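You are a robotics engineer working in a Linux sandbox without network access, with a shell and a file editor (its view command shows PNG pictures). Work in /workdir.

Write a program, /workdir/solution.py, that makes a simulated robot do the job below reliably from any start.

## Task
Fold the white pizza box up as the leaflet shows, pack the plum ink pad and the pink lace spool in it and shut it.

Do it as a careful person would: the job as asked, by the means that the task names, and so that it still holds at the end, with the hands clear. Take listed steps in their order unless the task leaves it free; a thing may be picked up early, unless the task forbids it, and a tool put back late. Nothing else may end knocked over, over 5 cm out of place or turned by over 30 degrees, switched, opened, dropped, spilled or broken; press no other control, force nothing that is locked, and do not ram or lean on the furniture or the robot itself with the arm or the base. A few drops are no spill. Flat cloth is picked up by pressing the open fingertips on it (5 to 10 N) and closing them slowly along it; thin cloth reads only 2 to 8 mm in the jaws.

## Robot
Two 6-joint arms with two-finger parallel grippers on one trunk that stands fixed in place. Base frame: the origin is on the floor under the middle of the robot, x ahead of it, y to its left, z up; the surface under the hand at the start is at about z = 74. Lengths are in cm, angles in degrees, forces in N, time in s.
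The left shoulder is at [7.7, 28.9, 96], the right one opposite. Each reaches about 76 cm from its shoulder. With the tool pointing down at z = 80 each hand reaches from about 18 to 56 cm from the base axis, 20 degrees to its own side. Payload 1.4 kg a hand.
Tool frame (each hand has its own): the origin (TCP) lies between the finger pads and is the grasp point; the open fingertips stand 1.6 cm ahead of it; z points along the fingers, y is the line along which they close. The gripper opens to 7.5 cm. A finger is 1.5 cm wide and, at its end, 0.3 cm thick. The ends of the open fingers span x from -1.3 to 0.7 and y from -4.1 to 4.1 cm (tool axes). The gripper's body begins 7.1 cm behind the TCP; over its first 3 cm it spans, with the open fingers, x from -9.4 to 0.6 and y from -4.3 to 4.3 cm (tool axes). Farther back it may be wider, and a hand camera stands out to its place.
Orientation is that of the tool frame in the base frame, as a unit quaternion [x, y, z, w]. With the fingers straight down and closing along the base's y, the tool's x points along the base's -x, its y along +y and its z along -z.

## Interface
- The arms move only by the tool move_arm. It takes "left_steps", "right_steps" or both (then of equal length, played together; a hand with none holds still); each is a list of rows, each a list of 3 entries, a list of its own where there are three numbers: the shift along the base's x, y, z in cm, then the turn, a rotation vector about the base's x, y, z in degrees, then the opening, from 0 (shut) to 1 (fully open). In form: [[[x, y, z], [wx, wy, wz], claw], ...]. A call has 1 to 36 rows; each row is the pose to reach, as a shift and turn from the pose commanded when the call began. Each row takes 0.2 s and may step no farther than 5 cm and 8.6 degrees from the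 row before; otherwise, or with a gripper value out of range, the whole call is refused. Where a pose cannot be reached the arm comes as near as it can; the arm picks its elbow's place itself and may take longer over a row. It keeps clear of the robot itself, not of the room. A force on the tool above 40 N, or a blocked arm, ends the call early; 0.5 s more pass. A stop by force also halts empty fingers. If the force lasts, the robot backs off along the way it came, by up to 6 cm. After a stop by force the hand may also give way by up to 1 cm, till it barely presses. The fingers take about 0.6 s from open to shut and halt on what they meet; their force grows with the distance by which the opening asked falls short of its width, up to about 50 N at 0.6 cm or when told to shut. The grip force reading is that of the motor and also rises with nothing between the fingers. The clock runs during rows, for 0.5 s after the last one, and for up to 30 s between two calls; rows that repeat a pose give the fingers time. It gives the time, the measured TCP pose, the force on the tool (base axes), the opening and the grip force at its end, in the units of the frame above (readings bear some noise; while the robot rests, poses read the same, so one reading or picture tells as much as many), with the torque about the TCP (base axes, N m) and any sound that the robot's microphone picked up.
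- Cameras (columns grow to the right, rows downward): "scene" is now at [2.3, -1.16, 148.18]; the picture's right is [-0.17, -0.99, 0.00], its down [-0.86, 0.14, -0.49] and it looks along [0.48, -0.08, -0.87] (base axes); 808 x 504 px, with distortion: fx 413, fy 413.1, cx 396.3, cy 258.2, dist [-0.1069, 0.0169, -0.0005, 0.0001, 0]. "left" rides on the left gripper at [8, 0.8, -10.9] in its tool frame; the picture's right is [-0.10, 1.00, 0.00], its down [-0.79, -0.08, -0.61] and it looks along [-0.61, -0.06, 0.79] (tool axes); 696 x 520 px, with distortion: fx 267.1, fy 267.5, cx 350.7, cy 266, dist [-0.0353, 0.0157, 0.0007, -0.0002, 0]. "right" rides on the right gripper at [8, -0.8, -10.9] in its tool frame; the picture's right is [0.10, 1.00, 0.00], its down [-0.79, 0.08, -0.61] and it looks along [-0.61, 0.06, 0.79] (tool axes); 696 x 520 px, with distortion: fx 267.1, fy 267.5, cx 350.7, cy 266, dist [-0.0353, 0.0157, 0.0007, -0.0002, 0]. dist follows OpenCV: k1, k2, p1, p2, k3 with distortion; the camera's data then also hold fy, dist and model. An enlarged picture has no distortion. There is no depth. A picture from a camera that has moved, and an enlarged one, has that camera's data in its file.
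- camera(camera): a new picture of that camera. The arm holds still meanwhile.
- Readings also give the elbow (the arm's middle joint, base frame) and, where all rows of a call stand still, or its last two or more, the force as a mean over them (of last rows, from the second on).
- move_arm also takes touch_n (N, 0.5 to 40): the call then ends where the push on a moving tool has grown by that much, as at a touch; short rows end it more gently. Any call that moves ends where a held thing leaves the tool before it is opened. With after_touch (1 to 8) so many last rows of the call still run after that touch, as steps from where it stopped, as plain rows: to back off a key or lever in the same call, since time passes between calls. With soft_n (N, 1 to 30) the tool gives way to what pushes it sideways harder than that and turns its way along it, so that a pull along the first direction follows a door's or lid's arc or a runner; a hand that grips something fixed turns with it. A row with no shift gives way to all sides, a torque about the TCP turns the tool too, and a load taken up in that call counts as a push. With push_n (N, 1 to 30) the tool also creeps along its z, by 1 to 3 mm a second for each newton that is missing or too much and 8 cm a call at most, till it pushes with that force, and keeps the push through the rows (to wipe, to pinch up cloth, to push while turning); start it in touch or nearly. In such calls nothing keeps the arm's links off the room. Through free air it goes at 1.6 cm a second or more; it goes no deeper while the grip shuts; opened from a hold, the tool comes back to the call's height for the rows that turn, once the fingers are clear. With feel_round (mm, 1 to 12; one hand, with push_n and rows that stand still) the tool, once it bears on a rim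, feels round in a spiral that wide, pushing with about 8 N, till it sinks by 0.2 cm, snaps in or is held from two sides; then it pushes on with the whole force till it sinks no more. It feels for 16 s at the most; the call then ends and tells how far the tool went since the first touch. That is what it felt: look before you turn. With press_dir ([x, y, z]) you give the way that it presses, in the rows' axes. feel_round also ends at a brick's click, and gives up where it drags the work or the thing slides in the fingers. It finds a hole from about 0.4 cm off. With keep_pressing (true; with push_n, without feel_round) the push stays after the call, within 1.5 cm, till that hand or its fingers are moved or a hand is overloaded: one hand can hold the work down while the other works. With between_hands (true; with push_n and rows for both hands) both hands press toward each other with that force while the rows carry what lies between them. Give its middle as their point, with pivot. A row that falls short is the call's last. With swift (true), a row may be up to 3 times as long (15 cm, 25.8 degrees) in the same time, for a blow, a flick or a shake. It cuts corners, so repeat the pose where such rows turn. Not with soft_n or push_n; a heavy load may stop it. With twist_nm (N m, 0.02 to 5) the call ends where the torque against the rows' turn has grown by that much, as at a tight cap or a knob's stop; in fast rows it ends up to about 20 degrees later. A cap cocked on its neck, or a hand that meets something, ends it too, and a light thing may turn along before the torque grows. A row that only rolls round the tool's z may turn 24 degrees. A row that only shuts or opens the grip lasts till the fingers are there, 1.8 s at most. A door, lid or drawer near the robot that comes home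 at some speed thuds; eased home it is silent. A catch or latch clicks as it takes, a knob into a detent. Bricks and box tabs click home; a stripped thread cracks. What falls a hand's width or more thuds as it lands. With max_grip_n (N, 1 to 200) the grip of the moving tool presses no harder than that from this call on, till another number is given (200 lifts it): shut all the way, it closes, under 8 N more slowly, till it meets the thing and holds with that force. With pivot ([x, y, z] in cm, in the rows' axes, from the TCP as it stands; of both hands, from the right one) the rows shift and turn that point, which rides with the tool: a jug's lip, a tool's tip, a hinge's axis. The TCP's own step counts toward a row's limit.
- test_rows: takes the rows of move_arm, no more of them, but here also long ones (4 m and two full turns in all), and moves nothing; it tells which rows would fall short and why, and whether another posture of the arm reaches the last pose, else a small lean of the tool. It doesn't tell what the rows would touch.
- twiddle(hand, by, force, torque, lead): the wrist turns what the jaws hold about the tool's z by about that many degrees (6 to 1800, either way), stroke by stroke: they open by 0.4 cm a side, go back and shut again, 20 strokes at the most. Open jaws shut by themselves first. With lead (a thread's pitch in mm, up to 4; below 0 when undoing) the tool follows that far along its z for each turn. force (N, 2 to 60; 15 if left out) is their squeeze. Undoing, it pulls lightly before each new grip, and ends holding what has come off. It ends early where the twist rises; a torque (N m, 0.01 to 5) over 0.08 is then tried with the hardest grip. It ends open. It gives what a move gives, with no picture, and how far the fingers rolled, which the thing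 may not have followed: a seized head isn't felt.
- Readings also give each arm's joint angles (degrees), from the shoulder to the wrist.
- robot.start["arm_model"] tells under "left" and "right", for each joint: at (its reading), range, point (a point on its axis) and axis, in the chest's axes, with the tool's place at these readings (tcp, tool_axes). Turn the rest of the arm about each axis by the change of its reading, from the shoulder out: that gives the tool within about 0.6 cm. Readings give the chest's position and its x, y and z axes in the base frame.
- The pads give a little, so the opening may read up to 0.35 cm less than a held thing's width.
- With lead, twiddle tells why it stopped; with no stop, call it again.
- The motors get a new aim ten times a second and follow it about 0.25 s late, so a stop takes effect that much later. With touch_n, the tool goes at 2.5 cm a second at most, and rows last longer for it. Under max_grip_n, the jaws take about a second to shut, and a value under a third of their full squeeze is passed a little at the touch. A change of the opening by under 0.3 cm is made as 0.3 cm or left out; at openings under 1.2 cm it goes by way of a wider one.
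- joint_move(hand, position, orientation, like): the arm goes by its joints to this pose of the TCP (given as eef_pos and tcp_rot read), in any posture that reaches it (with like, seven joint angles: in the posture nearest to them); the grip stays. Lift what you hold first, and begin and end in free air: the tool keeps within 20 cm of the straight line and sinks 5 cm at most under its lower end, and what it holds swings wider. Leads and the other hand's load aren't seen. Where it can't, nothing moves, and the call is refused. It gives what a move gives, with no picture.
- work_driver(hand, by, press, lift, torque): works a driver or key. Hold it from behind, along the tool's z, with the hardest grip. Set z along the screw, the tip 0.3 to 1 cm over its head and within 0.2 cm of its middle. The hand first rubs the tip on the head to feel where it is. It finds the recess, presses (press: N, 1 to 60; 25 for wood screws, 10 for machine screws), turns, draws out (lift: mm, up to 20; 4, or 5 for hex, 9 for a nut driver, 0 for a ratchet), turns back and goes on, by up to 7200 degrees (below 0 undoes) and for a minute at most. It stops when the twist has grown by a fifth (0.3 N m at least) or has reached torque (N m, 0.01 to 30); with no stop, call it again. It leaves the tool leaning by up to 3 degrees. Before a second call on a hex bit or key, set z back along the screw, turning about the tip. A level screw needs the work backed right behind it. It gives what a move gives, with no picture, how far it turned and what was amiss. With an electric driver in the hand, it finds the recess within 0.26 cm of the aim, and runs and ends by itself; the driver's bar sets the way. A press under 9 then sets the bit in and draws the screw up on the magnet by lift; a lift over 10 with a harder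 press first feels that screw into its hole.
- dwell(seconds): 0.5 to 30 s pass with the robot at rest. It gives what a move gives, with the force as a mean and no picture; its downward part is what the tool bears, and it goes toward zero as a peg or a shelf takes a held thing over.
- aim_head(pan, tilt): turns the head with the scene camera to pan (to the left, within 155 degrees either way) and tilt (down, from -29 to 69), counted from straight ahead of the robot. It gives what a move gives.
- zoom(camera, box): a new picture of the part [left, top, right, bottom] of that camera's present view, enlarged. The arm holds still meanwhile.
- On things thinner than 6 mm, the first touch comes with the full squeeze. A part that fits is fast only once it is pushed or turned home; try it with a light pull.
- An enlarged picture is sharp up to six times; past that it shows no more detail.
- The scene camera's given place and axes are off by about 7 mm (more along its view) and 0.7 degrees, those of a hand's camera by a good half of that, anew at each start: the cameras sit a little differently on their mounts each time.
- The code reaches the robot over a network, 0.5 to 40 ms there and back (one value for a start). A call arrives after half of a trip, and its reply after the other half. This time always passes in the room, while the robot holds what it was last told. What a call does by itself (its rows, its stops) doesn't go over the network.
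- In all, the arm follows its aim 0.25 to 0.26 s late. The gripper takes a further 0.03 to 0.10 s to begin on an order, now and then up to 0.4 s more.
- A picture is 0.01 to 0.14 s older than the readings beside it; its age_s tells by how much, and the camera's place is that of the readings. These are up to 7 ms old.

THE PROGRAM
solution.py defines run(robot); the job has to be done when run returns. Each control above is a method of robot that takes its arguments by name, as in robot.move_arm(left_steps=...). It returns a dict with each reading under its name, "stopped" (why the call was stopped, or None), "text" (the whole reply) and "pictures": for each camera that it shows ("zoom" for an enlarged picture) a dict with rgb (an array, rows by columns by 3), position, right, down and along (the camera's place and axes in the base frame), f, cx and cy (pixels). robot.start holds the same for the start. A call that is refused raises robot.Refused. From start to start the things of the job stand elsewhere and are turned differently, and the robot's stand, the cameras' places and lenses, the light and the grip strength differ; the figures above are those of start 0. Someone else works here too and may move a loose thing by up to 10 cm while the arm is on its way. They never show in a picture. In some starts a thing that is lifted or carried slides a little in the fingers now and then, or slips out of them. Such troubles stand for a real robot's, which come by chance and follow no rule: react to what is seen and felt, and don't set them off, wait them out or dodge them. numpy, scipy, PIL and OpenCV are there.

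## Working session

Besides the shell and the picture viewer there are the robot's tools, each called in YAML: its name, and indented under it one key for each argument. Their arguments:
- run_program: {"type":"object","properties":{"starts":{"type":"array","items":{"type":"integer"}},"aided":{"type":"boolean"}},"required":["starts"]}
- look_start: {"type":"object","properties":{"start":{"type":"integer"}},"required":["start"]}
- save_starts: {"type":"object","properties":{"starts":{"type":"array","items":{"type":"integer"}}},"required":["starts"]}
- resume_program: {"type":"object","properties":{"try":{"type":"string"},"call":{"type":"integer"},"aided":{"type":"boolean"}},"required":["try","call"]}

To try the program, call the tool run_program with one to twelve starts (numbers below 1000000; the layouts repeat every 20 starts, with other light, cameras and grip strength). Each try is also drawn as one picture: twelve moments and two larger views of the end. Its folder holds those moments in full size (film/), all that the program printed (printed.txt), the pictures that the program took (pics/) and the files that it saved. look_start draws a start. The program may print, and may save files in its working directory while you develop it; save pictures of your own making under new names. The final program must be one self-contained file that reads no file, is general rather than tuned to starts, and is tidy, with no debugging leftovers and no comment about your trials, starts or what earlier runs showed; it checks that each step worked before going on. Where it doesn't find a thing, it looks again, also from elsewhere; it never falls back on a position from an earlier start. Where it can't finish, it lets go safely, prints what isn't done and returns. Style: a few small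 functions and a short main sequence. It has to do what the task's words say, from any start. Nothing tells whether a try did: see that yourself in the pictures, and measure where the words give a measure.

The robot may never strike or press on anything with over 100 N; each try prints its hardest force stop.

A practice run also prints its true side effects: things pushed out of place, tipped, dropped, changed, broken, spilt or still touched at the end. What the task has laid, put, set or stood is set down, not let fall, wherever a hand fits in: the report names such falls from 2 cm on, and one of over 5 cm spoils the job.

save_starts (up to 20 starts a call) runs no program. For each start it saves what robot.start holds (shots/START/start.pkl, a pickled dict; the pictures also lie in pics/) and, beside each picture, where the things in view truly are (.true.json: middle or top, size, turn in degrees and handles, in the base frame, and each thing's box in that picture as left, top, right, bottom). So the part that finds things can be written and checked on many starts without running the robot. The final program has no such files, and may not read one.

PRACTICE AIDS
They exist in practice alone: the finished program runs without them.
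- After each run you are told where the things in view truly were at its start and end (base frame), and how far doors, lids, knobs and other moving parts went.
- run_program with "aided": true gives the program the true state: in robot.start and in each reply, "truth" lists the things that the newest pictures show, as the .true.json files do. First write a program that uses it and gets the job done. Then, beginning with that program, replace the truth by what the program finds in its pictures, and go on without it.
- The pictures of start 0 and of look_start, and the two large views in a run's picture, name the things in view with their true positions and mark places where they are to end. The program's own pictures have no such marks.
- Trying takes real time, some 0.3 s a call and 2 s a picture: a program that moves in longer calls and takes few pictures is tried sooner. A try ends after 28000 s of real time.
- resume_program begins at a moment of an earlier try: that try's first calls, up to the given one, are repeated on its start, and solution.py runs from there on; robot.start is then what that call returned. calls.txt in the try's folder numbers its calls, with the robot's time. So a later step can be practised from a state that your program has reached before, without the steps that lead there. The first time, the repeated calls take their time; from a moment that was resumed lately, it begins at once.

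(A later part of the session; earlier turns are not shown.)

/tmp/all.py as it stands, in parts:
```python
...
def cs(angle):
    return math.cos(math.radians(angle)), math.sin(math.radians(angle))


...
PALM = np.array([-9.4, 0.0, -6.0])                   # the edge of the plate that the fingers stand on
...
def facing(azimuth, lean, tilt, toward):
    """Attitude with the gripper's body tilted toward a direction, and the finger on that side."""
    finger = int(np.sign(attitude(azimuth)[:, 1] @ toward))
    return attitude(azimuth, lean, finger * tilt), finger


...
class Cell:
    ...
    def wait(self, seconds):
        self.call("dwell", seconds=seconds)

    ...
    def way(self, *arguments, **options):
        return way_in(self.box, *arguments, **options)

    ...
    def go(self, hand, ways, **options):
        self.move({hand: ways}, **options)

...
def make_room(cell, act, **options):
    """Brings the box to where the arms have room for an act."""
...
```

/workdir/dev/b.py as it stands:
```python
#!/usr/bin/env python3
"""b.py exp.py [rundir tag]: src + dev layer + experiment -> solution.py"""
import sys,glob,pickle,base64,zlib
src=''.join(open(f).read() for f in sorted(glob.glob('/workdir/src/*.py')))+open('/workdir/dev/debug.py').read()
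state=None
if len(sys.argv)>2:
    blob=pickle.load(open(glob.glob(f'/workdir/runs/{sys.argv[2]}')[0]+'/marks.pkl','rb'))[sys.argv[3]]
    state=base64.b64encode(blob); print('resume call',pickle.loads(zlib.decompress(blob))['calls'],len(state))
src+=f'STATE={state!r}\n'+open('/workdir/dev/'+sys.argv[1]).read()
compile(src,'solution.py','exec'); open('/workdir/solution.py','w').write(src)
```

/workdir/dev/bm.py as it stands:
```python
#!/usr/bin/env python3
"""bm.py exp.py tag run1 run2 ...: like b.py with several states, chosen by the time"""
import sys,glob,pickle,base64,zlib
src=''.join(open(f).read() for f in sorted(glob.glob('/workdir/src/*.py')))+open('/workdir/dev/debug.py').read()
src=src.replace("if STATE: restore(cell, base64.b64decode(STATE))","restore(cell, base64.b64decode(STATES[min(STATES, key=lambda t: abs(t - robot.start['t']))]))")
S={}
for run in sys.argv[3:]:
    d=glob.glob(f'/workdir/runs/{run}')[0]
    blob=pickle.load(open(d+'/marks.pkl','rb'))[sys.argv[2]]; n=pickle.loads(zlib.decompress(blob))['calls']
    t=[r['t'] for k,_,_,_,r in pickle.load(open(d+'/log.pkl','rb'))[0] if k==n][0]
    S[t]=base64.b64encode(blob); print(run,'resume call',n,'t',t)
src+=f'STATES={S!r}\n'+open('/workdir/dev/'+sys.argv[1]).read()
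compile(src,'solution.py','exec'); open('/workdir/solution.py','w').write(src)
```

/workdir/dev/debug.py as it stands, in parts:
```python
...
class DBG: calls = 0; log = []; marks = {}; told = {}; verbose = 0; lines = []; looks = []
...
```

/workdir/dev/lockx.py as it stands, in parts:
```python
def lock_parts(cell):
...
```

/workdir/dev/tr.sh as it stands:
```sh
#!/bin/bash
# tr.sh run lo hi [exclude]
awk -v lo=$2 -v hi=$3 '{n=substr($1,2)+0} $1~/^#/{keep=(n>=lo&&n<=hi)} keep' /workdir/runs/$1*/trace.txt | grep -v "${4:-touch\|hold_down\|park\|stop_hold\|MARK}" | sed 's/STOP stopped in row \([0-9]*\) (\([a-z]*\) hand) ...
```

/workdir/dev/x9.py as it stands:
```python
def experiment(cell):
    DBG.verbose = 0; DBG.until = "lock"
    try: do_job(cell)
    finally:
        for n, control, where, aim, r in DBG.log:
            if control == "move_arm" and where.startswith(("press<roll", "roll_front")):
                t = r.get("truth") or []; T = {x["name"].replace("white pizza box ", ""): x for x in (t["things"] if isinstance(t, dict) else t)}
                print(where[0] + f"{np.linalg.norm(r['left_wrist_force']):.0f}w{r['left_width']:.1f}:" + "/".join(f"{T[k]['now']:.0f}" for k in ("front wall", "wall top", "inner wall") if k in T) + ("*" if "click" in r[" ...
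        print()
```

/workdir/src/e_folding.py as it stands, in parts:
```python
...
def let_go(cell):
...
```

```bash
cd /workdir && dev/tr.sh 104_start40 331 358 | grep -v "hold_down\|park\|carry" | cut -c1-130; ls runs/104_start40/pics | head -60 | tr '\n' ' '
```

```text
#331 rf L[-5.08 6.86 4.2 ]|2 w2.9 R[-1.3 -3.58 2.15]|3 w0.0 [39.6 6 9 0 ] front=89 top=69 inner=78
#331 rf left-tool 11 left
#332 rf L[-4.76 6.47 3.76]|15 w2.9 R[-1.6 -3.9 1.6]|22 w0.0 [39.7 5.9 8 0 ]
#333 press<rf L[-5.12 7.15 3.67]|3 w2.5 [39.6 5.9 7 0 ] front=88 top=71 inner=84
#333 press<rf left-tool 13 left
#334 press<rf L[-4.99 6.81 3.55]|9 w2.6 R[-1.54 -3.69 1.67]|17 w0.0 [39.6 5.9 7 0 ] front=90 inner=82
#335 press<rf L[-5.07 6.92 3.62]|8 w2.6 [39.6 5.9 7 0 ]
#336 let_go<rf R[-1.71 -4.47 2.34]|5 w0.0 [39.8 5.6 8 0 ]
#337 let_go<rf R[-1.72 -4.5 10.13]|3 w0.0 [39.8 5.6 8 0 ]
#340 press<rf L[-4.88 5.97 3.23]|6 w3.8 [40 5.4 9 0 ]
#341 press<rf L[-4.72 5.62 2.88]|4 w3.8 [40.2 5.2 9 0 ] top=92 inner=61
#342 press<rf L[-4.59 6.09 3.27]|5 w3.8 [40.4 5.6 11 0 ] front=87 top=79 inner=66
#343 press<rf L[-4.6 6.96 3.55]|4 w3.8 [40.3 6.5 11 1 ]
#344 press<rf L[-4.8 6.94 2.9 ]|23 w3.8 [40.3 6.5 11 0 ]
#345 press<rf L[-4.72 5.49 3.09]|8 w4.1 [41 5.2 13 3 ] front=90 top=81 inner=84 back=3
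#346 press<rf L[-4.54 4.76 2.46]|4 w4.1 [41.2 4.4 13 0 ] top=79 inner=86 back=0
#347 press<rf L[-4.63 6.25 3.06]|4 w4.1 [41 5.5 14 7 ] top=74 inner=96 back=-1
#348 press<rf L[-4.65 7.08 3.56]|3 w4.1 [40.9 6.3 14 8 ]
#349 press<rf L[-4.78 6.88 2.34]|16 w4.1 [41 6.3 15 7 ]
#350 press<rf L[-4.66 5.45 2.94]|5 w4.1 [41 5.1 13 3 ] top=71 inner=100 back=2
#351 press<rf L[-4.47 4.83 2.48]|5 w4.0 [41.2 4.4 12 0 ] inner=103 back=0
#352 press<rf L[-4.66 6.28 3.07]|3 w3.9 [40.6 5.7 12 7 ] top=57 inner=120 back=-2
#353 press<rf L[-4.68 7.05 3.56]|4 w3.9 [40.5 6.5 12 7 ]
#354 press<rf L[-4.81 6.91 2.38]|21 w3.9 [40.6 6.5 12 7 ] top=59
#355 press<rf L[-4.58 5.64 2.87]|3 w4.0 [40.9 5.4 12 2 ] top=68 inner=112 back=2
#356 press<rf L[-4.39 4.81 2.45]|4 w4.0 [41.2 4.4 11 1 ] top=72 inner=108 back=-0
#357 press<rf L[-4.64 6.26 3.01]|5 w4.0 [40.8 5.7 12 7 ] top=67 inner=110
#358 press<rf L[-4.66 7.02 3.59]|6 w4.0 [40.5 6.6 12 6 ] top=64 inner=113 back=-2
363_zoom.json 363_zoom.png 365_zoom.json 365_zoom.png 371_zoom.json 371_zoom.png 373_zoom.json 373_zoom.png 424_zoom.json 424_zoom.png 425_zoom.json 425_zoom.png 427_zoom.json 427_zoom.png 471_zoom.json 471_zoom.png 472_zoom.json 472_zoom.png 474_zoom.json 474_zoom.png 521_zoom.json 521_zoom.png 522_zoom.json 522_zoom.png 524_zoom.json 524_zoom.png 530_zoom.json 530_zoom.png 532_zoom.json 532_zoom.png 572_zoom.json 572_zoom.png 573_zoom.json 573_zoom.png 575_zoom.json 575_zoom.png 603_zoom.json 603_zoom.png 
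```

```bash
cd /workdir && cp bak/src_098/e_folding.py src/e_folding.py; cat dev/lockx.py > dev/x9.py; cat >> dev/x9.py <<'EOF'
def experiment(cell):
    DBG.verbose = 0
    make_room(cell, partial(roll_front, attempt=0))
    at, show, press, sweep_over = lock_parts(cell)
    sweep_over()
    press(6, (5.3, 3, 12), (5.15, 2.6, 19), (5.3, 2.6, 5), split=False)
    press(1, (5.3, 2.6, 4), split=False)
    let_go(cell)
    def tilted(tau, opening, down, inward=4):
        c, n = cs(tau)
        cell.go("left", [at(8.04, 5.3 - down / 110 + 0.73 * n, opening + 3.3 * n, -tau, (-inward, -down), 6.3, PALM)] * 5, cm=0.6, deg=3)
        show((tau, opening, down))
    with suppress(Stopped):
        for _ in range(2):
            press(1, (5.4, 2.2, 1), (5.5, 1.6, 0), (5.5, 0.85, 0), (5.5, 0.85, 0), split=False)
            press(1, (5.3, 0.85, 9), (5.15, 0.85, 16), (5.05, 0.85, 24), (5.1, 1.8, 24), split=False)
            for tau in (5, 10, 15, 20, 10, 0):
                if not cell.clicks: tilted(tau, 1.8, 24)
            if cell.clicks: break
EOF
python3 dev/bm.py x9.py "raise the front wall" 098_start40 098_start50 098_start52
```

```text
098_start40 resume call 311 t 750.8
098_start50 resume call 364 t 895.3
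098_start52 resume call 300 t 717.4
```

resume_program:
  try: "098_start40"
  call: 311
  aided: true

```text
start 40: the program ran to its end; ended at 871 s after 45 calls; force stops 0; side effects: kit box front is still touched; kit box inner is still touched; kit box roll is still touched; picture: runs/106_start40/film.png
truly, at the start (base frame, cm): white pizza box middle [41.7, 3.4, 74.1], turned -176.0 degrees; plum ink pad middle [51.4, 29.0, 74.8], turned -57.0 degrees; white pizza box inside top [41.7, 3.2, 74.3], turned -176.0 degrees; pink lace spool middle [51.1, -40.3, 74.9], turned -86.0 degrees; white pizza box right lid wing middle [33.2, -17.7, 74.1], turned to 0.0 degrees (shut 90.0, open 0.0); white pizza box lid middle [43.2, -16.7, 74.1], turned to 0.0 degrees (shut 90.0, open 0.0); white pizza box right back ear middle [31.4, -7.7, 74.1], turned to 0.0 degrees (shut 90.0, open 0.0); white pizza box lid flap middle [43.9, -26.0, 74.1], turned to 0.0 degrees (shut 90.0, open 0.0); white pizza box back wall middle [42.5, -6.9, 74.1], turned to -0.0 degrees (shut 90.0, open 0.0); white pizza box left lid wing middle [53.2, -16.2, 74.1], turned to 0.0 degrees (shut 90.0, open 0.0); white pizza box right side middle [30.6, 2.6, 74.1], turned to 0.0 degrees (shut 90.0, open 0.0); white pizza box left back ear middle [53.5, -6.0, 74.1], turned to 0.0 degrees (shut 90.0, open 0.0); white pizza box left side middle [52.7, 4.2, 74.1], turned to 0.0 degrees (shut 90.0, open 0.0); white pizza box right front ear middle [29.9, 13.0, 74.1], turned to -0.0 degrees (shut 90.0, open 0.0); white pizza box front wall middle [40.9, 13.7, 74.1], turned to -0.0 degrees (shut 90.0, open 0.0); white pizza box inner wall middle [40.5, 19.1, 74.1], turned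 to 0.0 degrees (shut 90.0, open 0.0)
truly, at the end (base frame, cm): white pizza box middle [40.3, 5.0, 74.2], turned -173.0 degrees; plum ink pad middle [49.4, 42.5, 74.8], turned -90.0 degrees; white pizza box inside top [40.3, 4.8, 74.3], turned -173.0 degrees; pink lace spool middle [51.1, -40.3, 74.9], turned -86.0 degrees; white pizza box right front ear middle [33.8, 11.8, 76.5], turned to 89.6 degrees (shut 90.0, open 0.0); white pizza box inner wall middle [39.5, 11.6, 76.9], turned to 89.1 degrees (shut 90.0, open 0.0); white pizza box front wall middle [39.4, 12.9, 76.6], turned to 88.5 degrees (shut 90.0, open 0.0); white pizza box wall top middle [39.4, 12.6, 79.0], turned to 75.6 degrees (shut 90.0, open 0.0); white pizza box right side middle [31.8, 3.9, 76.6], turned to 91.7 degrees (shut 90.0, open 0.0); white pizza box left front ear middle [45.0, 13.2, 76.5], turned to 89.6 degrees (shut 90.0, open 0.0); white pizza box right back ear middle [35.4, -3.3, 76.5], turned to 88.9 degrees (shut 90.0, open 0.0); white pizza box left side middle [48.8, 6.0, 76.6], turned to 91.7 degrees (shut 90.0, open 0.0); white pizza box left back ear middle [47.1, -1.9, 76.5], turned to 89.4 degrees (shut 90.0, open 0.0); white pizza box back wall middle [41.6, -5.3, 74.2], turned to -0.0 degrees (shut 90.0, open 0.0); white pizza box lid middle [42.8, -15.0, 74.2], turned to -0.0 degrees (shut 90.0, open 0.0); white pizza box right lid wing middle [32.9, -16.5, 74.2], turned to 1.2 degrees (shut 90.0, open 0.0)
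truly, parts that move: white pizza box right lid wing turns from 90 (shut) to 0 (open) degrees: 0 at the start, 0 to 1.3 on the way, 1.2 at the end; white pizza box lid turns from 90 (shut) to 0 (open) degrees: 0 at the start, -0.4 to 0 on the way, -0 at the end; white pizza box right back ear turns from 90 (shut) to 0 (open) degrees: 0 at the start, 0 to 89.4 on the way, 88.9 at the end; white pizza box lid flap turns from 90 (shut) to 0 (open) degrees: 0 at the start, 0 to 0 on the way, 0 at the end; white pizza box back wall turns from 90 (shut) to 0 (open) degrees: -0 at the start, -0.5 to 0.3 on the way, -0 at the end; white pizza box left lid wing turns from 90 (shut) to 0 (open) degrees: 0 at the start, 0 to 1.3 on the way, 1.3 at the end; white pizza box right side turns from 90 (shut) to 0 (open) degrees: 0 at the start, 0 to 92 on the way, 91.7 at the end; white pizza box left back ear turns from 90 (shut) to 0 (open) degrees: 0 at the start, 0 to 89.8 on the way, 89.4 at the end
sweep w3.22 g9 |29 [  6.  -9. -27.] 91.1/58.2/60.0 tilt 0.0 
sweep w3.08 g6 |12 [ 5. -9. -7.] 90.5/65.1/78.9 tilt 0.0 
(5.3, 2.6, 5) w2.66 g4 |7 [ 1. -6. -1.] 89.9/69.1/83.3 tilt 0.0 
(5.3, 2.6, 4) w2.63 g3 |4 [ 0. -1.  0.] 89.9/68.8/84.2 tilt 0.0 
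(5.5, 0.85, 0) w0.87 g23 |3 [0. 0. 4.] 90.0/68.7/111.3 tilt 0.0 
(5.1, 1.8, 24) w1.74 g0 |24 [ -0.  -3. -22.] 89.9/69.7/107.4 tilt 0.0 
(5, 1.8, 24) w1.93 g0 |28 [  0.  -6. -23.] 89.9/69.8/107.3 tilt 0.0 
(10, 1.8, 24) w2.21 g0 |29 [  0.  -6. -24.] 89.9/69.8/107.3 tilt 0.0 
(15, 1.8, 24) w2.49 g0 |28 [  1.  -6. -25.] 89.8/69.8/107.2 tilt 0.0 
(20, 1.8, 24) w2.74 g0 |32 [  1.  -5. -26.] 89.8/70.0/106.7 tilt 0.0 
(10, 1.8, 24) w2.30 g0 |26 [  1.  -4. -23.] 89.6/70.5/106.2 tilt 0.0 
(0, 1.8, 24) w1.85 g2 |23 [  1.  -2. -21.] 89.6/70.6/105.9 tilt 0.0 
(5.5, 0.85, 0) w0.84 g42 |2 [-0. -0.  1.] 90.2/66.6/113.4 tilt 0.0 
(5.1, 1.8, 24) w1.79 g0 |23 [ -0.  -3. -22.] 90.0/69.2/105.7 tilt 0.0 
(5, 1.8, 24) w2.02 g0 |27 [  0.  -6. -23.] 90.0/69.4/105.5 tilt 0.0 
(10, 1.8, 24) w2.30 g0 |28 [  0.  -5. -25.] 90.0/69.4/105.5 tilt 0.0 
(15, 1.8, 24) w2.58 g0 |28 [  1.  -5. -26.] 89.9/69.5/105.5 tilt 0.0 
(20, 1.8, 24) w2.83 g0 |27 [  1.  -4. -27.] 89.8/70.3/103.7 tilt 0.0 
(10, 1.8, 24) w2.30 g0 |24 [  1.  -4. -24.] 89.5/71.0/103.0 tilt 0.0 
(0, 1.8, 24) w1.85 g3 |23 [  1.  -2. -20.] 88.5/75.6/89.1 tilt 0.0 
calls 356 real 191s
```

```bash
cd /workdir && cat dev/lockx.py > dev/x9.py; cat >> dev/x9.py <<'EOF'
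def experiment(cell):
    DBG.verbose = 0
    make_room(cell, partial(roll_front, attempt=0))
    at, show, press, sweep_over = lock_parts(cell)
    sweep_over()
    press(6, (5.3, 3, 12), (5.15, 2.6, 19), (5.3, 2.6, 5), split=False)
    press(1, (5.3, 2.6, 4), split=False)
    let_go(cell)
    def tilted(tau, opening, down, inward=4):
        c, n = cs(tau)
        R, outer = facing(180, -25 - tau / 4, -tau, Y)
        cell.go("left", [cell.way((6.3, 8.04, 5.3 - down / 110 + 0.73 * n), R, opening + 2.6 * n, outer, (0, -inward, -down), PALM)] * 5, cm=0.6, deg=3)
        show((tau, opening, down))
    with suppress(Stopped):
        tilted(8, 2.4, 5, 1); tilted(16, 2.4, 5, 1); tilted(16, 2.4, 16); tilted(16, 2.4, 24); tilted(16, 2.1, 24); tilted(16, 2.1, 28); tilted(16, 2.1, 5, 1); tilted(0, 2.1, 4, 1)
        for _ in range(2):
            press(1, (5.4, 2.1, 1), (5.5, 1.6, 0), (5.5, 0.85, 0), (5.5, 0.85, 0), split=False)
            press(1, (5.3, 0.85, 9), (5.15, 0.85, 16), (5.05, 0.85, 24), (5.1, 1.8, 24), split=False)
            if cell.clicks: break
EOF
python3 dev/bm.py x9.py "raise the front wall" 098_start40 098_start50 098_start52
```

```text
098_start40 resume call 311 t 750.8
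098_start50 resume call 364 t 895.3
098_start52 resume call 300 t 717.4
```

resume_program:
  try: "098_start40"
  call: 311
  aided: true

```text
start 40: the program ran to its end; ended at 865 s after 40 calls; force stops 0; side effects: kit box inner is still touched; kit box roll is still touched; picture: runs/107_start40/film.png
truly, at the start (base frame, cm): white pizza box middle [41.7, 3.4, 74.1], turned -176.0 degrees; plum ink pad middle [51.4, 29.0, 74.8], turned -57.0 degrees; white pizza box inside top [41.7, 3.2, 74.3], turned -176.0 degrees; pink lace spool middle [51.1, -40.3, 74.9], turned -86.0 degrees; white pizza box right lid wing middle [33.2, -17.7, 74.1], turned to 0.0 degrees (shut 90.0, open 0.0); white pizza box lid middle [43.2, -16.7, 74.1], turned to 0.0 degrees (shut 90.0, open 0.0); white pizza box right back ear middle [31.4, -7.7, 74.1], turned to 0.0 degrees (shut 90.0, open 0.0); white pizza box lid flap middle [43.9, -26.0, 74.1], turned to 0.0 degrees (shut 90.0, open 0.0); white pizza box back wall middle [42.5, -6.9, 74.1], turned to -0.0 degrees (shut 90.0, open 0.0); white pizza box left lid wing middle [53.2, -16.2, 74.1], turned to 0.0 degrees (shut 90.0, open 0.0); white pizza box right side middle [30.6, 2.6, 74.1], turned to 0.0 degrees (shut 90.0, open 0.0); white pizza box left back ear middle [53.5, -6.0, 74.1], turned to 0.0 degrees (shut 90.0, open 0.0); white pizza box left side middle [52.7, 4.2, 74.1], turned to 0.0 degrees (shut 90.0, open 0.0); white pizza box right front ear middle [29.9, 13.0, 74.1], turned to -0.0 degrees (shut 90.0, open 0.0); white pizza box front wall middle [40.9, 13.7, 74.1], turned to -0.0 degrees (shut 90.0, open 0.0); white pizza box inner wall middle [40.5, 19.1, 74.1],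 turned to 0.0 degrees (shut 90.0, open 0.0)
truly, at the end (base frame, cm): white pizza box middle [40.4, 5.6, 74.1], turned -172.0 degrees; plum ink pad middle [49.4, 42.5, 74.8], turned -90.0 degrees; white pizza box inside top [40.5, 5.4, 74.3], turned -172.0 degrees; pink lace spool middle [51.1, -40.3, 74.9], turned -86.0 degrees; white pizza box right front ear middle [33.8, 12.3, 76.5], turned to 89.6 degrees (shut 90.0, open 0.0); white pizza box front wall middle [39.3, 13.4, 76.6], turned to 89.9 degrees (shut 90.0, open 0.0); white pizza box inner wall middle [39.4, 12.7, 76.8], turned to 108.8 degrees (shut 90.0, open 0.0); white pizza box wall top middle [39.4, 13.1, 79.1], turned to 69.5 degrees (shut 90.0, open 0.0); white pizza box right side middle [31.9, 4.4, 76.6], turned to 91.7 degrees (shut 90.0, open 0.0); white pizza box left front ear middle [45.0, 13.9, 76.5], turned to 89.6 degrees (shut 90.0, open 0.0); white pizza box right back ear middle [35.7, -2.8, 76.5], turned to 89.0 degrees (shut 90.0, open 0.0); white pizza box left side middle [48.9, 6.8, 76.6], turned to 91.7 degrees (shut 90.0, open 0.0); white pizza box left back ear middle [47.3, -1.1, 76.5], turned to 89.5 degrees (shut 90.0, open 0.0); white pizza box back wall middle [41.9, -4.6, 74.2], turned to 0.0 degrees (shut 90.0, open 0.0); white pizza box lid middle [43.2, -14.3, 74.2], turned to -0.0 degrees (shut 90.0, open 0.0); white pizza box right lid wing middle [33.3, -16.0, 74.2], turned to 1.2 degrees (shut 90.0, open 0.0)
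truly, parts that move: white pizza box right lid wing turns from 90 (shut) to 0 (open) degrees: 0 at the start, 0 to 1.3 on the way, 1.2 at the end; white pizza box lid turns from 90 (shut) to 0 (open) degrees: 0 at the start, -0.7 to 0 on the way, -0 at the end; white pizza box right back ear turns from 90 (shut) to 0 (open) degrees: 0 at the start, 0 to 89.4 on the way, 89 at the end; white pizza box lid flap turns from 90 (shut) to 0 (open) degrees: 0 at the start, 0 to 0 on the way, 0 at the end; white pizza box back wall turns from 90 (shut) to 0 (open) degrees: -0 at the start, -1.3 to -0 on the way, 0 at the end; white pizza box left lid wing turns from 90 (shut) to 0 (open) degrees: 0 at the start, 0 to 1.3 on the way, 1.3 at the end; white pizza box right side turns from 90 (shut) to 0 (open) degrees: 0 at the start, 0 to 92 on the way, 91.7 at the end; white pizza box left back ear turns from 90 (shut) to 0 (open) degrees: 0 at the start, 0 to 89.8 on the way, 89.5 at the end
sweep w3.19 g10 |29 [  6.  -9. -28.] 91.1/60.5/56.6 tilt 0.0 
sweep w3.02 g6 |14 [ 5. -8. -9.] 90.5/67.0/75.4 tilt 0.0 
(5.3, 2.6, 5) w2.66 g2 |11 [ 1. -5. -1.] 89.8/69.9/82.3 tilt 0.0 
(5.3, 2.6, 4) w2.66 g3 |2 [ 1. -0. -0.] 89.8/69.7/82.5 tilt 0.0 
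(8, 2.4, 5) w2.63 g1 |6 [-0.  1. -3.] 89.6/70.6/86.1 tilt 0.0 
(16, 2.4, 5) w3.14 g1 |7 [-1.  2. -5.] 89.8/69.8/86.6 tilt 1.0 
(16, 2.4, 16) w3.11 g0 |16 [ -0.  -3. -16.] 89.7/71.0/83.8 tilt 0.0 
(16, 2.4, 24) w3.08 g0 |26 [ -0.  -4. -24.] 89.4/72.6/82.4 tilt 0.0 
(16, 2.1, 24) w2.80 g1 |26 [  1.  -3. -23.] 89.2/73.5/84.8 tilt 0.0 
(16, 2.1, 28) w2.83 g2 |30 [  0.  -4. -27.] 89.0/74.6/83.6 tilt 0.0 
(16, 2.1, 5) w2.83 g2 |7 [-0.  2. -3.] 88.1/75.8/84.2 tilt 0.0 
(0, 2.1, 4) w1.96 g2 |6 [ 0.  2. -0.] 88.4/73.6/89.9 tilt 0.0 
(5.5, 0.85, 0) w0.87 g22 |2 [-1.  2.  4.] 90.0/68.8/111.3 tilt 1.0 
(5.1, 1.8, 24) w1.74 g0 |27 [ -0.  -2. -20.] 89.9/69.7/106.9 tilt 0.0 
(5.5, 0.85, 0) w0.84 g42 |5 [-0.  1.  1.] 90.0/69.1/111.0 tilt 1.0 
(5.1, 1.8, 24) w1.82 g0 |23 [ -0.  -3. -22.] 89.9/69.5/108.8 tilt 0.0 
calls 351 real 174s
```

```bash
cd /workdir && cat dev/lockx.py > dev/x9.py; cat >> dev/x9.py <<'EOF'
def experiment(cell):
    DBG.verbose = 0
    make_room(cell, partial(roll_front, attempt=0))
    at, show, press, sweep_over = lock_parts(cell)
    sweep_over()
    press(6, (5.3, 3, 12), (5.15, 2.6, 19), (5.3, 2.6, 5), split=False)
    press(1, (5.3, 2.6, 4), split=False)
    let_go(cell)
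    with suppress(Stopped):
        press(1, (5.4, 2.2, 1), (5.5, 1.6, 0), (5.5, 0.85, 0), (5.5, 0.85, 0), split=False)
        press(1, (5.3, 0.85, 9), (5.15, 0.85, 16), (5.05, 0.85, 24), (5.05, 1.3, 24), split=False)
        for F in (26, 30, 34):
            for opening in (1.3, 0.95, 1.3, 0.9, 1.3):
                if not cell.clicks: press(3, (5.0, opening, F), (5.0, opening, F), split=False)
            if not cell.clicks: cell.wait(8); show("waited")
EOF
python3 dev/bm.py x9.py "raise the front wall" 098_start40 098_start50 098_start52
```

```text
098_start40 resume call 311 t 750.8
098_start50 resume call 364 t 895.3
098_start52 resume call 300 t 717.4
```

resume_program:
  try: "098_start40"
  call: 311
  aided: true

```text
start 40: the program ran to its end; ended at 873 s after 43 calls; force stops 0; side effects: kit box roll is still touched; picture: runs/108_start40/film.png
truly, at the start (base frame, cm): white pizza box middle [41.7, 3.4, 74.1], turned -176.0 degrees; plum ink pad middle [51.4, 29.0, 74.8], turned -57.0 degrees; white pizza box inside top [41.7, 3.2, 74.3], turned -176.0 degrees; pink lace spool middle [51.1, -40.3, 74.9], turned -86.0 degrees; white pizza box right lid wing middle [33.2, -17.7, 74.1], turned to 0.0 degrees (shut 90.0, open 0.0); white pizza box lid middle [43.2, -16.7, 74.1], turned to 0.0 degrees (shut 90.0, open 0.0); white pizza box right back ear middle [31.4, -7.7, 74.1], turned to 0.0 degrees (shut 90.0, open 0.0); white pizza box lid flap middle [43.9, -26.0, 74.1], turned to 0.0 degrees (shut 90.0, open 0.0); white pizza box back wall middle [42.5, -6.9, 74.1], turned to -0.0 degrees (shut 90.0, open 0.0); white pizza box left lid wing middle [53.2, -16.2, 74.1], turned to 0.0 degrees (shut 90.0, open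 0.0); white pizza box right side middle [30.6, 2.6, 74.1], turned to 0.0 degrees (shut 90.0, open 0.0); white pizza box left back ear middle [53.5, -6.0, 74.1], turned to 0.0 degrees (shut 90.0, open 0.0); white pizza box left side middle [52.7, 4.2, 74.1], turned to 0.0 degrees (shut 90.0, open 0.0); white pizza box right front ear middle [29.9, 13.0, 74.1], turned to -0.0 degrees (shut 90.0, open 0.0); white pizza box front wall middle [40.9, 13.7, 74.1], turned to -0.0 degrees (shut 90.0, open 0.0); white pizza box inner wall middle [40.5, 19.1, 74.1], turned to 0.0 degrees (shut 90.0, open 0.0)
truly, at the end (base frame, cm): white pizza box middle [40.1, 5.4, 74.2], turned -172.0 degrees; plum ink pad middle [49.4, 42.5, 74.8], turned -90.0 degrees; white pizza box inside top [40.1, 5.2, 74.3], turned -172.0 degrees; pink lace spool middle [51.1, -40.3, 74.9], turned -86.0 degrees; white pizza box right front ear middle [33.4, 12.1, 76.5], turned to 90.1 degrees (shut 90.0, open 0.0); white pizza box front wall middle [39.0, 13.2, 76.6], turned to 90.5 degrees (shut 90.0, open 0.0); white pizza box inner wall middle [39.1, 12.5, 76.6], turned to 90.5 degrees (shut 90.0, open 0.0); white pizza box wall top middle [39.0, 12.8, 79.0], turned to 88.6 degrees (shut 90.0, open 0.0); white pizza box right side middle [31.6, 4.2, 76.6], turned to 91.5 degrees (shut 90.0, open 0.0); white pizza box left front ear middle [44.6, 13.7, 76.5], turned to 90.1 degrees (shut 90.0, open 0.0); white pizza box right back ear middle [35.3, -2.9, 76.5], turned to 89.1 degrees (shut 90.0, open 0.0); white pizza box left side middle [48.6, 6.6, 76.6], turned to 91.6 degrees (shut 90.0, open 0.0); white pizza box left back ear middle [47.0, -1.3, 76.5], turned to 89.6 degrees (shut 90.0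, open 0.0); white pizza box back wall middle [41.5, -4.8, 74.2], turned to -0.0 degrees (shut 90.0, open 0.0); white pizza box lid middle [42.9, -14.5, 74.2], turned to 0.0 degrees (shut 90.0, open 0.0); white pizza box right lid wing middle [32.9, -16.2, 74.2], turned to 1.3 degrees (shut 90.0, open 0.0)
truly, parts that move: white pizza box right lid wing turns from 90 (shut) to 0 (open) degrees: 0 at the start, 0 to 1.3 on the way, 1.3 at the end; white pizza box lid turns from 90 (shut) to 0 (open) degrees: 0 at the start, -0.4 to 0 on the way, 0 at the end; white pizza box right back ear turns from 90 (shut) to 0 (open) degrees: 0 at the start, 0 to 89.4 on the way, 89.1 at the end; white pizza box lid flap turns from 90 (shut) to 0 (open) degrees: 0 at the start, 0 to 0 on the way, 0 at the end; white pizza box back wall turns from 90 (shut) to 0 (open) degrees: -0 at the start, -1.1 to 0.3 on the way, -0 at the end; white pizza box left lid wing turns from 90 (shut) to 0 (open) degrees: 0 at the start, 0 to 1.3 on the way, 1.3 at the end; white pizza box right side turns from 90 (shut) to 0 (open) degrees: 0 at the start, 0 to 92 on the way, 91.5 at the end; white pizza box left back ear turns from 90 (shut) to 0 (open) degrees: 0 at the start, 0 to 89.8 on the way, 89.6 at the end
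sweep w3.25 g11 |29 [  6.  -9. -28.] 91.2/60.6/54.9 tilt 0.0 
sweep w3.02 g5 |13 [  5.  -9. -11.] 90.5/66.4/75.4 tilt 0.0 
(5.3, 2.6, 5) w2.66 g5 |7 [ 2. -5. -1.] 89.1/73.3/78.1 tilt 0.0 
(5.3, 2.6, 4) w2.63 g4 |4 [ 2. -0.  1.] 89.1/73.1/78.8 tilt 0.0 
(5.5, 0.85, 0) w0.90 g20 |4 [0. 0. 1.] 90.0/69.1/110.9 tilt 0.0 
(5.05, 1.3, 24) w1.26 g0 |23 [  0.  -2. -22.] 89.9/69.5/108.9 tilt 0.0 
(5.0, 1.3, 26) w1.26 g0 |25 [  0.  -4. -24.] 89.9/69.5/108.9 tilt 0.0 
(5.0, 0.95, 26) w0.98 g5 |25 [  1.  -3. -23.] 89.9/69.5/108.9 tilt 0.0 
(5.0, 1.3, 26) w1.26 g0 |26 [  0.  -3. -25.] 89.9/69.5/108.8 tilt 0.0 
(5.0, 0.9, 26) w0.98 g4 |25 [  1.  -2. -23.] 89.8/69.6/108.8 tilt 0.0 
(5.0, 1.3, 26) w1.26 g0 |24 [  0.  -3. -24.] 89.9/69.6/108.8 tilt 0.0 
waited w1.26 g0 |25 [  0.  -3. -24.] 89.8/69.6/108.6 tilt 0.0 
(5.0, 1.3, 30) w1.26 g0 |29 [  1.  -4. -27.] 89.8/69.7/108.5 tilt 0.0 
(5.0, 0.95, 30) w1.01 g4 |28 [  1.  -2. -27.] 89.8/69.7/108.5 tilt 0.0 
(5.0, 1.3, 30) w1.26 g0 |29 [  1.  -3. -26.] 89.8/69.7/108.5 tilt 0.0 
(5.0, 0.9, 30) w0.84 g48 |31 [  2.  -2. -20.] 89.9/70.3/109.8 tilt 1.0 
(5.0, 1.3, 30) w1.23 g0 |29 [  2.  -2. -18.] 90.5/88.6/90.5 tilt 0.0 CLICK
calls 354 real 182s
```

```bash
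cd /workdir && ls && diff -r src bak/src_098 && echo same && wc -l src/*.py && cat src/g_main.py
```

```text
bak
dev
pics
runs
shots
solution.py
src
start0
same
  254 src/a_geometry.py
  297 src/b_seeing.py
  293 src/c_cell.py
   78 src/d_survey.py
  445 src/e_folding.py
  164 src/f_packing.py
  144 src/g_main.py
 1675 total


# ---------------------------------------------------------------- the job

Step = namedtuple("Step", "what act limits clicks", defaults=[0])


def tray_stages():
    """Steps in groups; within a group, a step that fails may call for an earlier one again."""
    for s in (-1, 1):
        yield [Step(f"crease the {SIDE[s]} side", partial(crease_side, s=s), {SIDE[s]: (7.5 + 1.5 * s, 125)})]
    for s, side in SIDE.items():
        yield [Step(f"bend the {side} side", partial(bend_side, s=s), {side: (22, 125)}),
               Step(f"stand the {side} side up", partial(raise_side, s=s), {side: (89.3, 105)})]
    for hand in HANDS:
        for s in SIDE:
            yield [Step(f"fold the {ear_name(s, hand)} in", partial(fold_ear, s=s, hand=hand), {ear_name(s, hand): (74, 110)})]
    yield [Step("lift the front", lift_front, {"front+inner": (8, 250)}),
           Step("raise the front wall", raise_front, {"front": (25, 125), "front+front+inner": (76, 400)}),
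           Step("lock the inner wall", roll_front, {"front": (84, 96)}, clicks=1)]


WING_STEPS = [Step(f"fold the {SIDE[s]} wing in", partial(fold_wing, s=s), {SIDE[s] + " wing": (83, 110)}) for s in (-1, 1)]
LID_STEPS = [Step("raise the back wall", raise_back, {"back": (20, 100), "back+lid": (30, 200)}), *WING_STEPS,
             Step("fold the flap in", fold_flap, {"flap": (50, 125)})]
SHUT = Step("shut the lid", shut, {"back": (78, 100), "back+lid": (175, 200)})


def back_off(cell, hand, aside):
    """Eases the hand, opens it a little and draws it back, so far aside from the other hand."""
    p, R = cell.model[hand].tool(joints(hand, *cell.read(hand)))
    here = Way(p + 0.2 * UP + aside * unit((p - cell.read(OTHER[hand])[0]) * [1, 1, 0]), R, cell.width(hand), TIP, np.zeros(3))
    loose = here._replace(opening=min(here.opening + 2, OPEN))
    back = cell.in_reach(hand, loose._replace(p=here.p - 7 * R[:, 2] + UP))
    raised = Way(*links(hand, joints(hand, *back[:2]) - [0, 14, 0, 0, 0, 0])[:2], *loose[2:])
    if math.dist(p, parked(hand).p) > 5:
        cell.go(hand, [here, loose, loose, loose, back] + [raised] * int(back.p[2] < TABLE + 17), cm=2)


def withdraw(cell):
    """Lets go of whatever the hands hold and takes them away, last the one that holds the box."""
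    holder = cell.hold.hand if cell.hold else "left"
    for hand in (OTHER[holder], holder):
        for aside in (0, 3):
            with suppress(Stopped):
                back_off(cell, hand, aside)
            with suppress(Stopped):
                cell.park(hand)
                break
    cell.hold = cell.pinch = None


def is_done(cell, step):
    return cell.clicks >= step.clicks and all(low <= sum(cell.angles[name] for name in names.split("+")) <= high
                                              for names, (low, high) in step.limits.items())


def make_room(cell, act, **options):
    """Brings the box to where the arms have room for an act."""
    for _ in range(4):
        place = Rehearsal(cell, act, **options).best_place()
        if abs((place - place_of(cell.box)) * [1, 1, 0.4]).max() < 1:
            return
        carry(cell, place)


def try_step(cell, step, attempt, refusals):
    """Makes one attempt at a step; returns why it was stopped, if it was."""
    act = partial(step.act, attempt=attempt)
    try:
        make_room(cell, act, refusals=refusals)
        act(cell)
        return ""
    except Stopped as why:
        withdraw(cell)
        with suppress(Stopped):
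            cell.look(*dict.fromkeys("+".join(step.limits).split("+")))
        return str(why)


def achieve(cell, steps):
    """Works toward the last of these steps, always at the first one that is not seen to be done."""
    attempts, refusals = Counter(), ""
    while not is_done(cell, steps[-1]):
        step = next(step for step in steps if not is_done(cell, step))
        if attempts[step.what] == 5:
            raise Unfinished(step.what)
        refusals += try_step(cell, step, min(attempts[step.what], 3), refusals)
        attempts[step.what] += 1


def persist(cell, what, attempt):
    """Repeats an attempt till it says that it has worked."""
    for _ in range(5):
        try:
            if attempt():
                return
        except Stopped:
            withdraw(cell)
    raise Unfinished(what)


def clear_away(cell, item):
    if SIGN[item.hand] * locate(cell, item)[1] > item.keep_off:
        return True
    put_aside(cell, item)
    return False


def stow(cell, item):
    if not cell.pinch:
        cell.look("back", "lid")
        if is_packed(cell, item, locate(cell, item)) and cell.in_hand is not item:    # what slipped in is set down anew
            return True
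    make_room(cell, try_packing, berth=8)
    release_wall(cell)
    pack(cell, item)
    return False


def prepare(cell):
    persist(cell, "find the flat box", partial(survey, cell))
    for hand in HANDS:
        persist(cell, f"measure the {hand} arm", partial(calibrate, cell, hand))
    for item in (PAD, SPOOL):
        persist(cell, f"move the {item.name} out of the way", partial(clear_away, cell, item))


def do_job(cell):
    for steps in (*tray_stages(), LID_STEPS):
        achieve(cell, steps)
    for item in (PAD, SPOOL, PAD):    # packing the second may have upset the first
        persist(cell, f"pack the {item.name}", partial(stow, cell, item))
    achieve(cell, [*WING_STEPS, SHUT])


def run(robot):
    cell = Cell(robot)
    try:
        prepare(cell)
        do_job(cell)
    except Unfinished as step:
        withdraw(cell)
        print(f"Not done: {step}, and what comes after it.")
```

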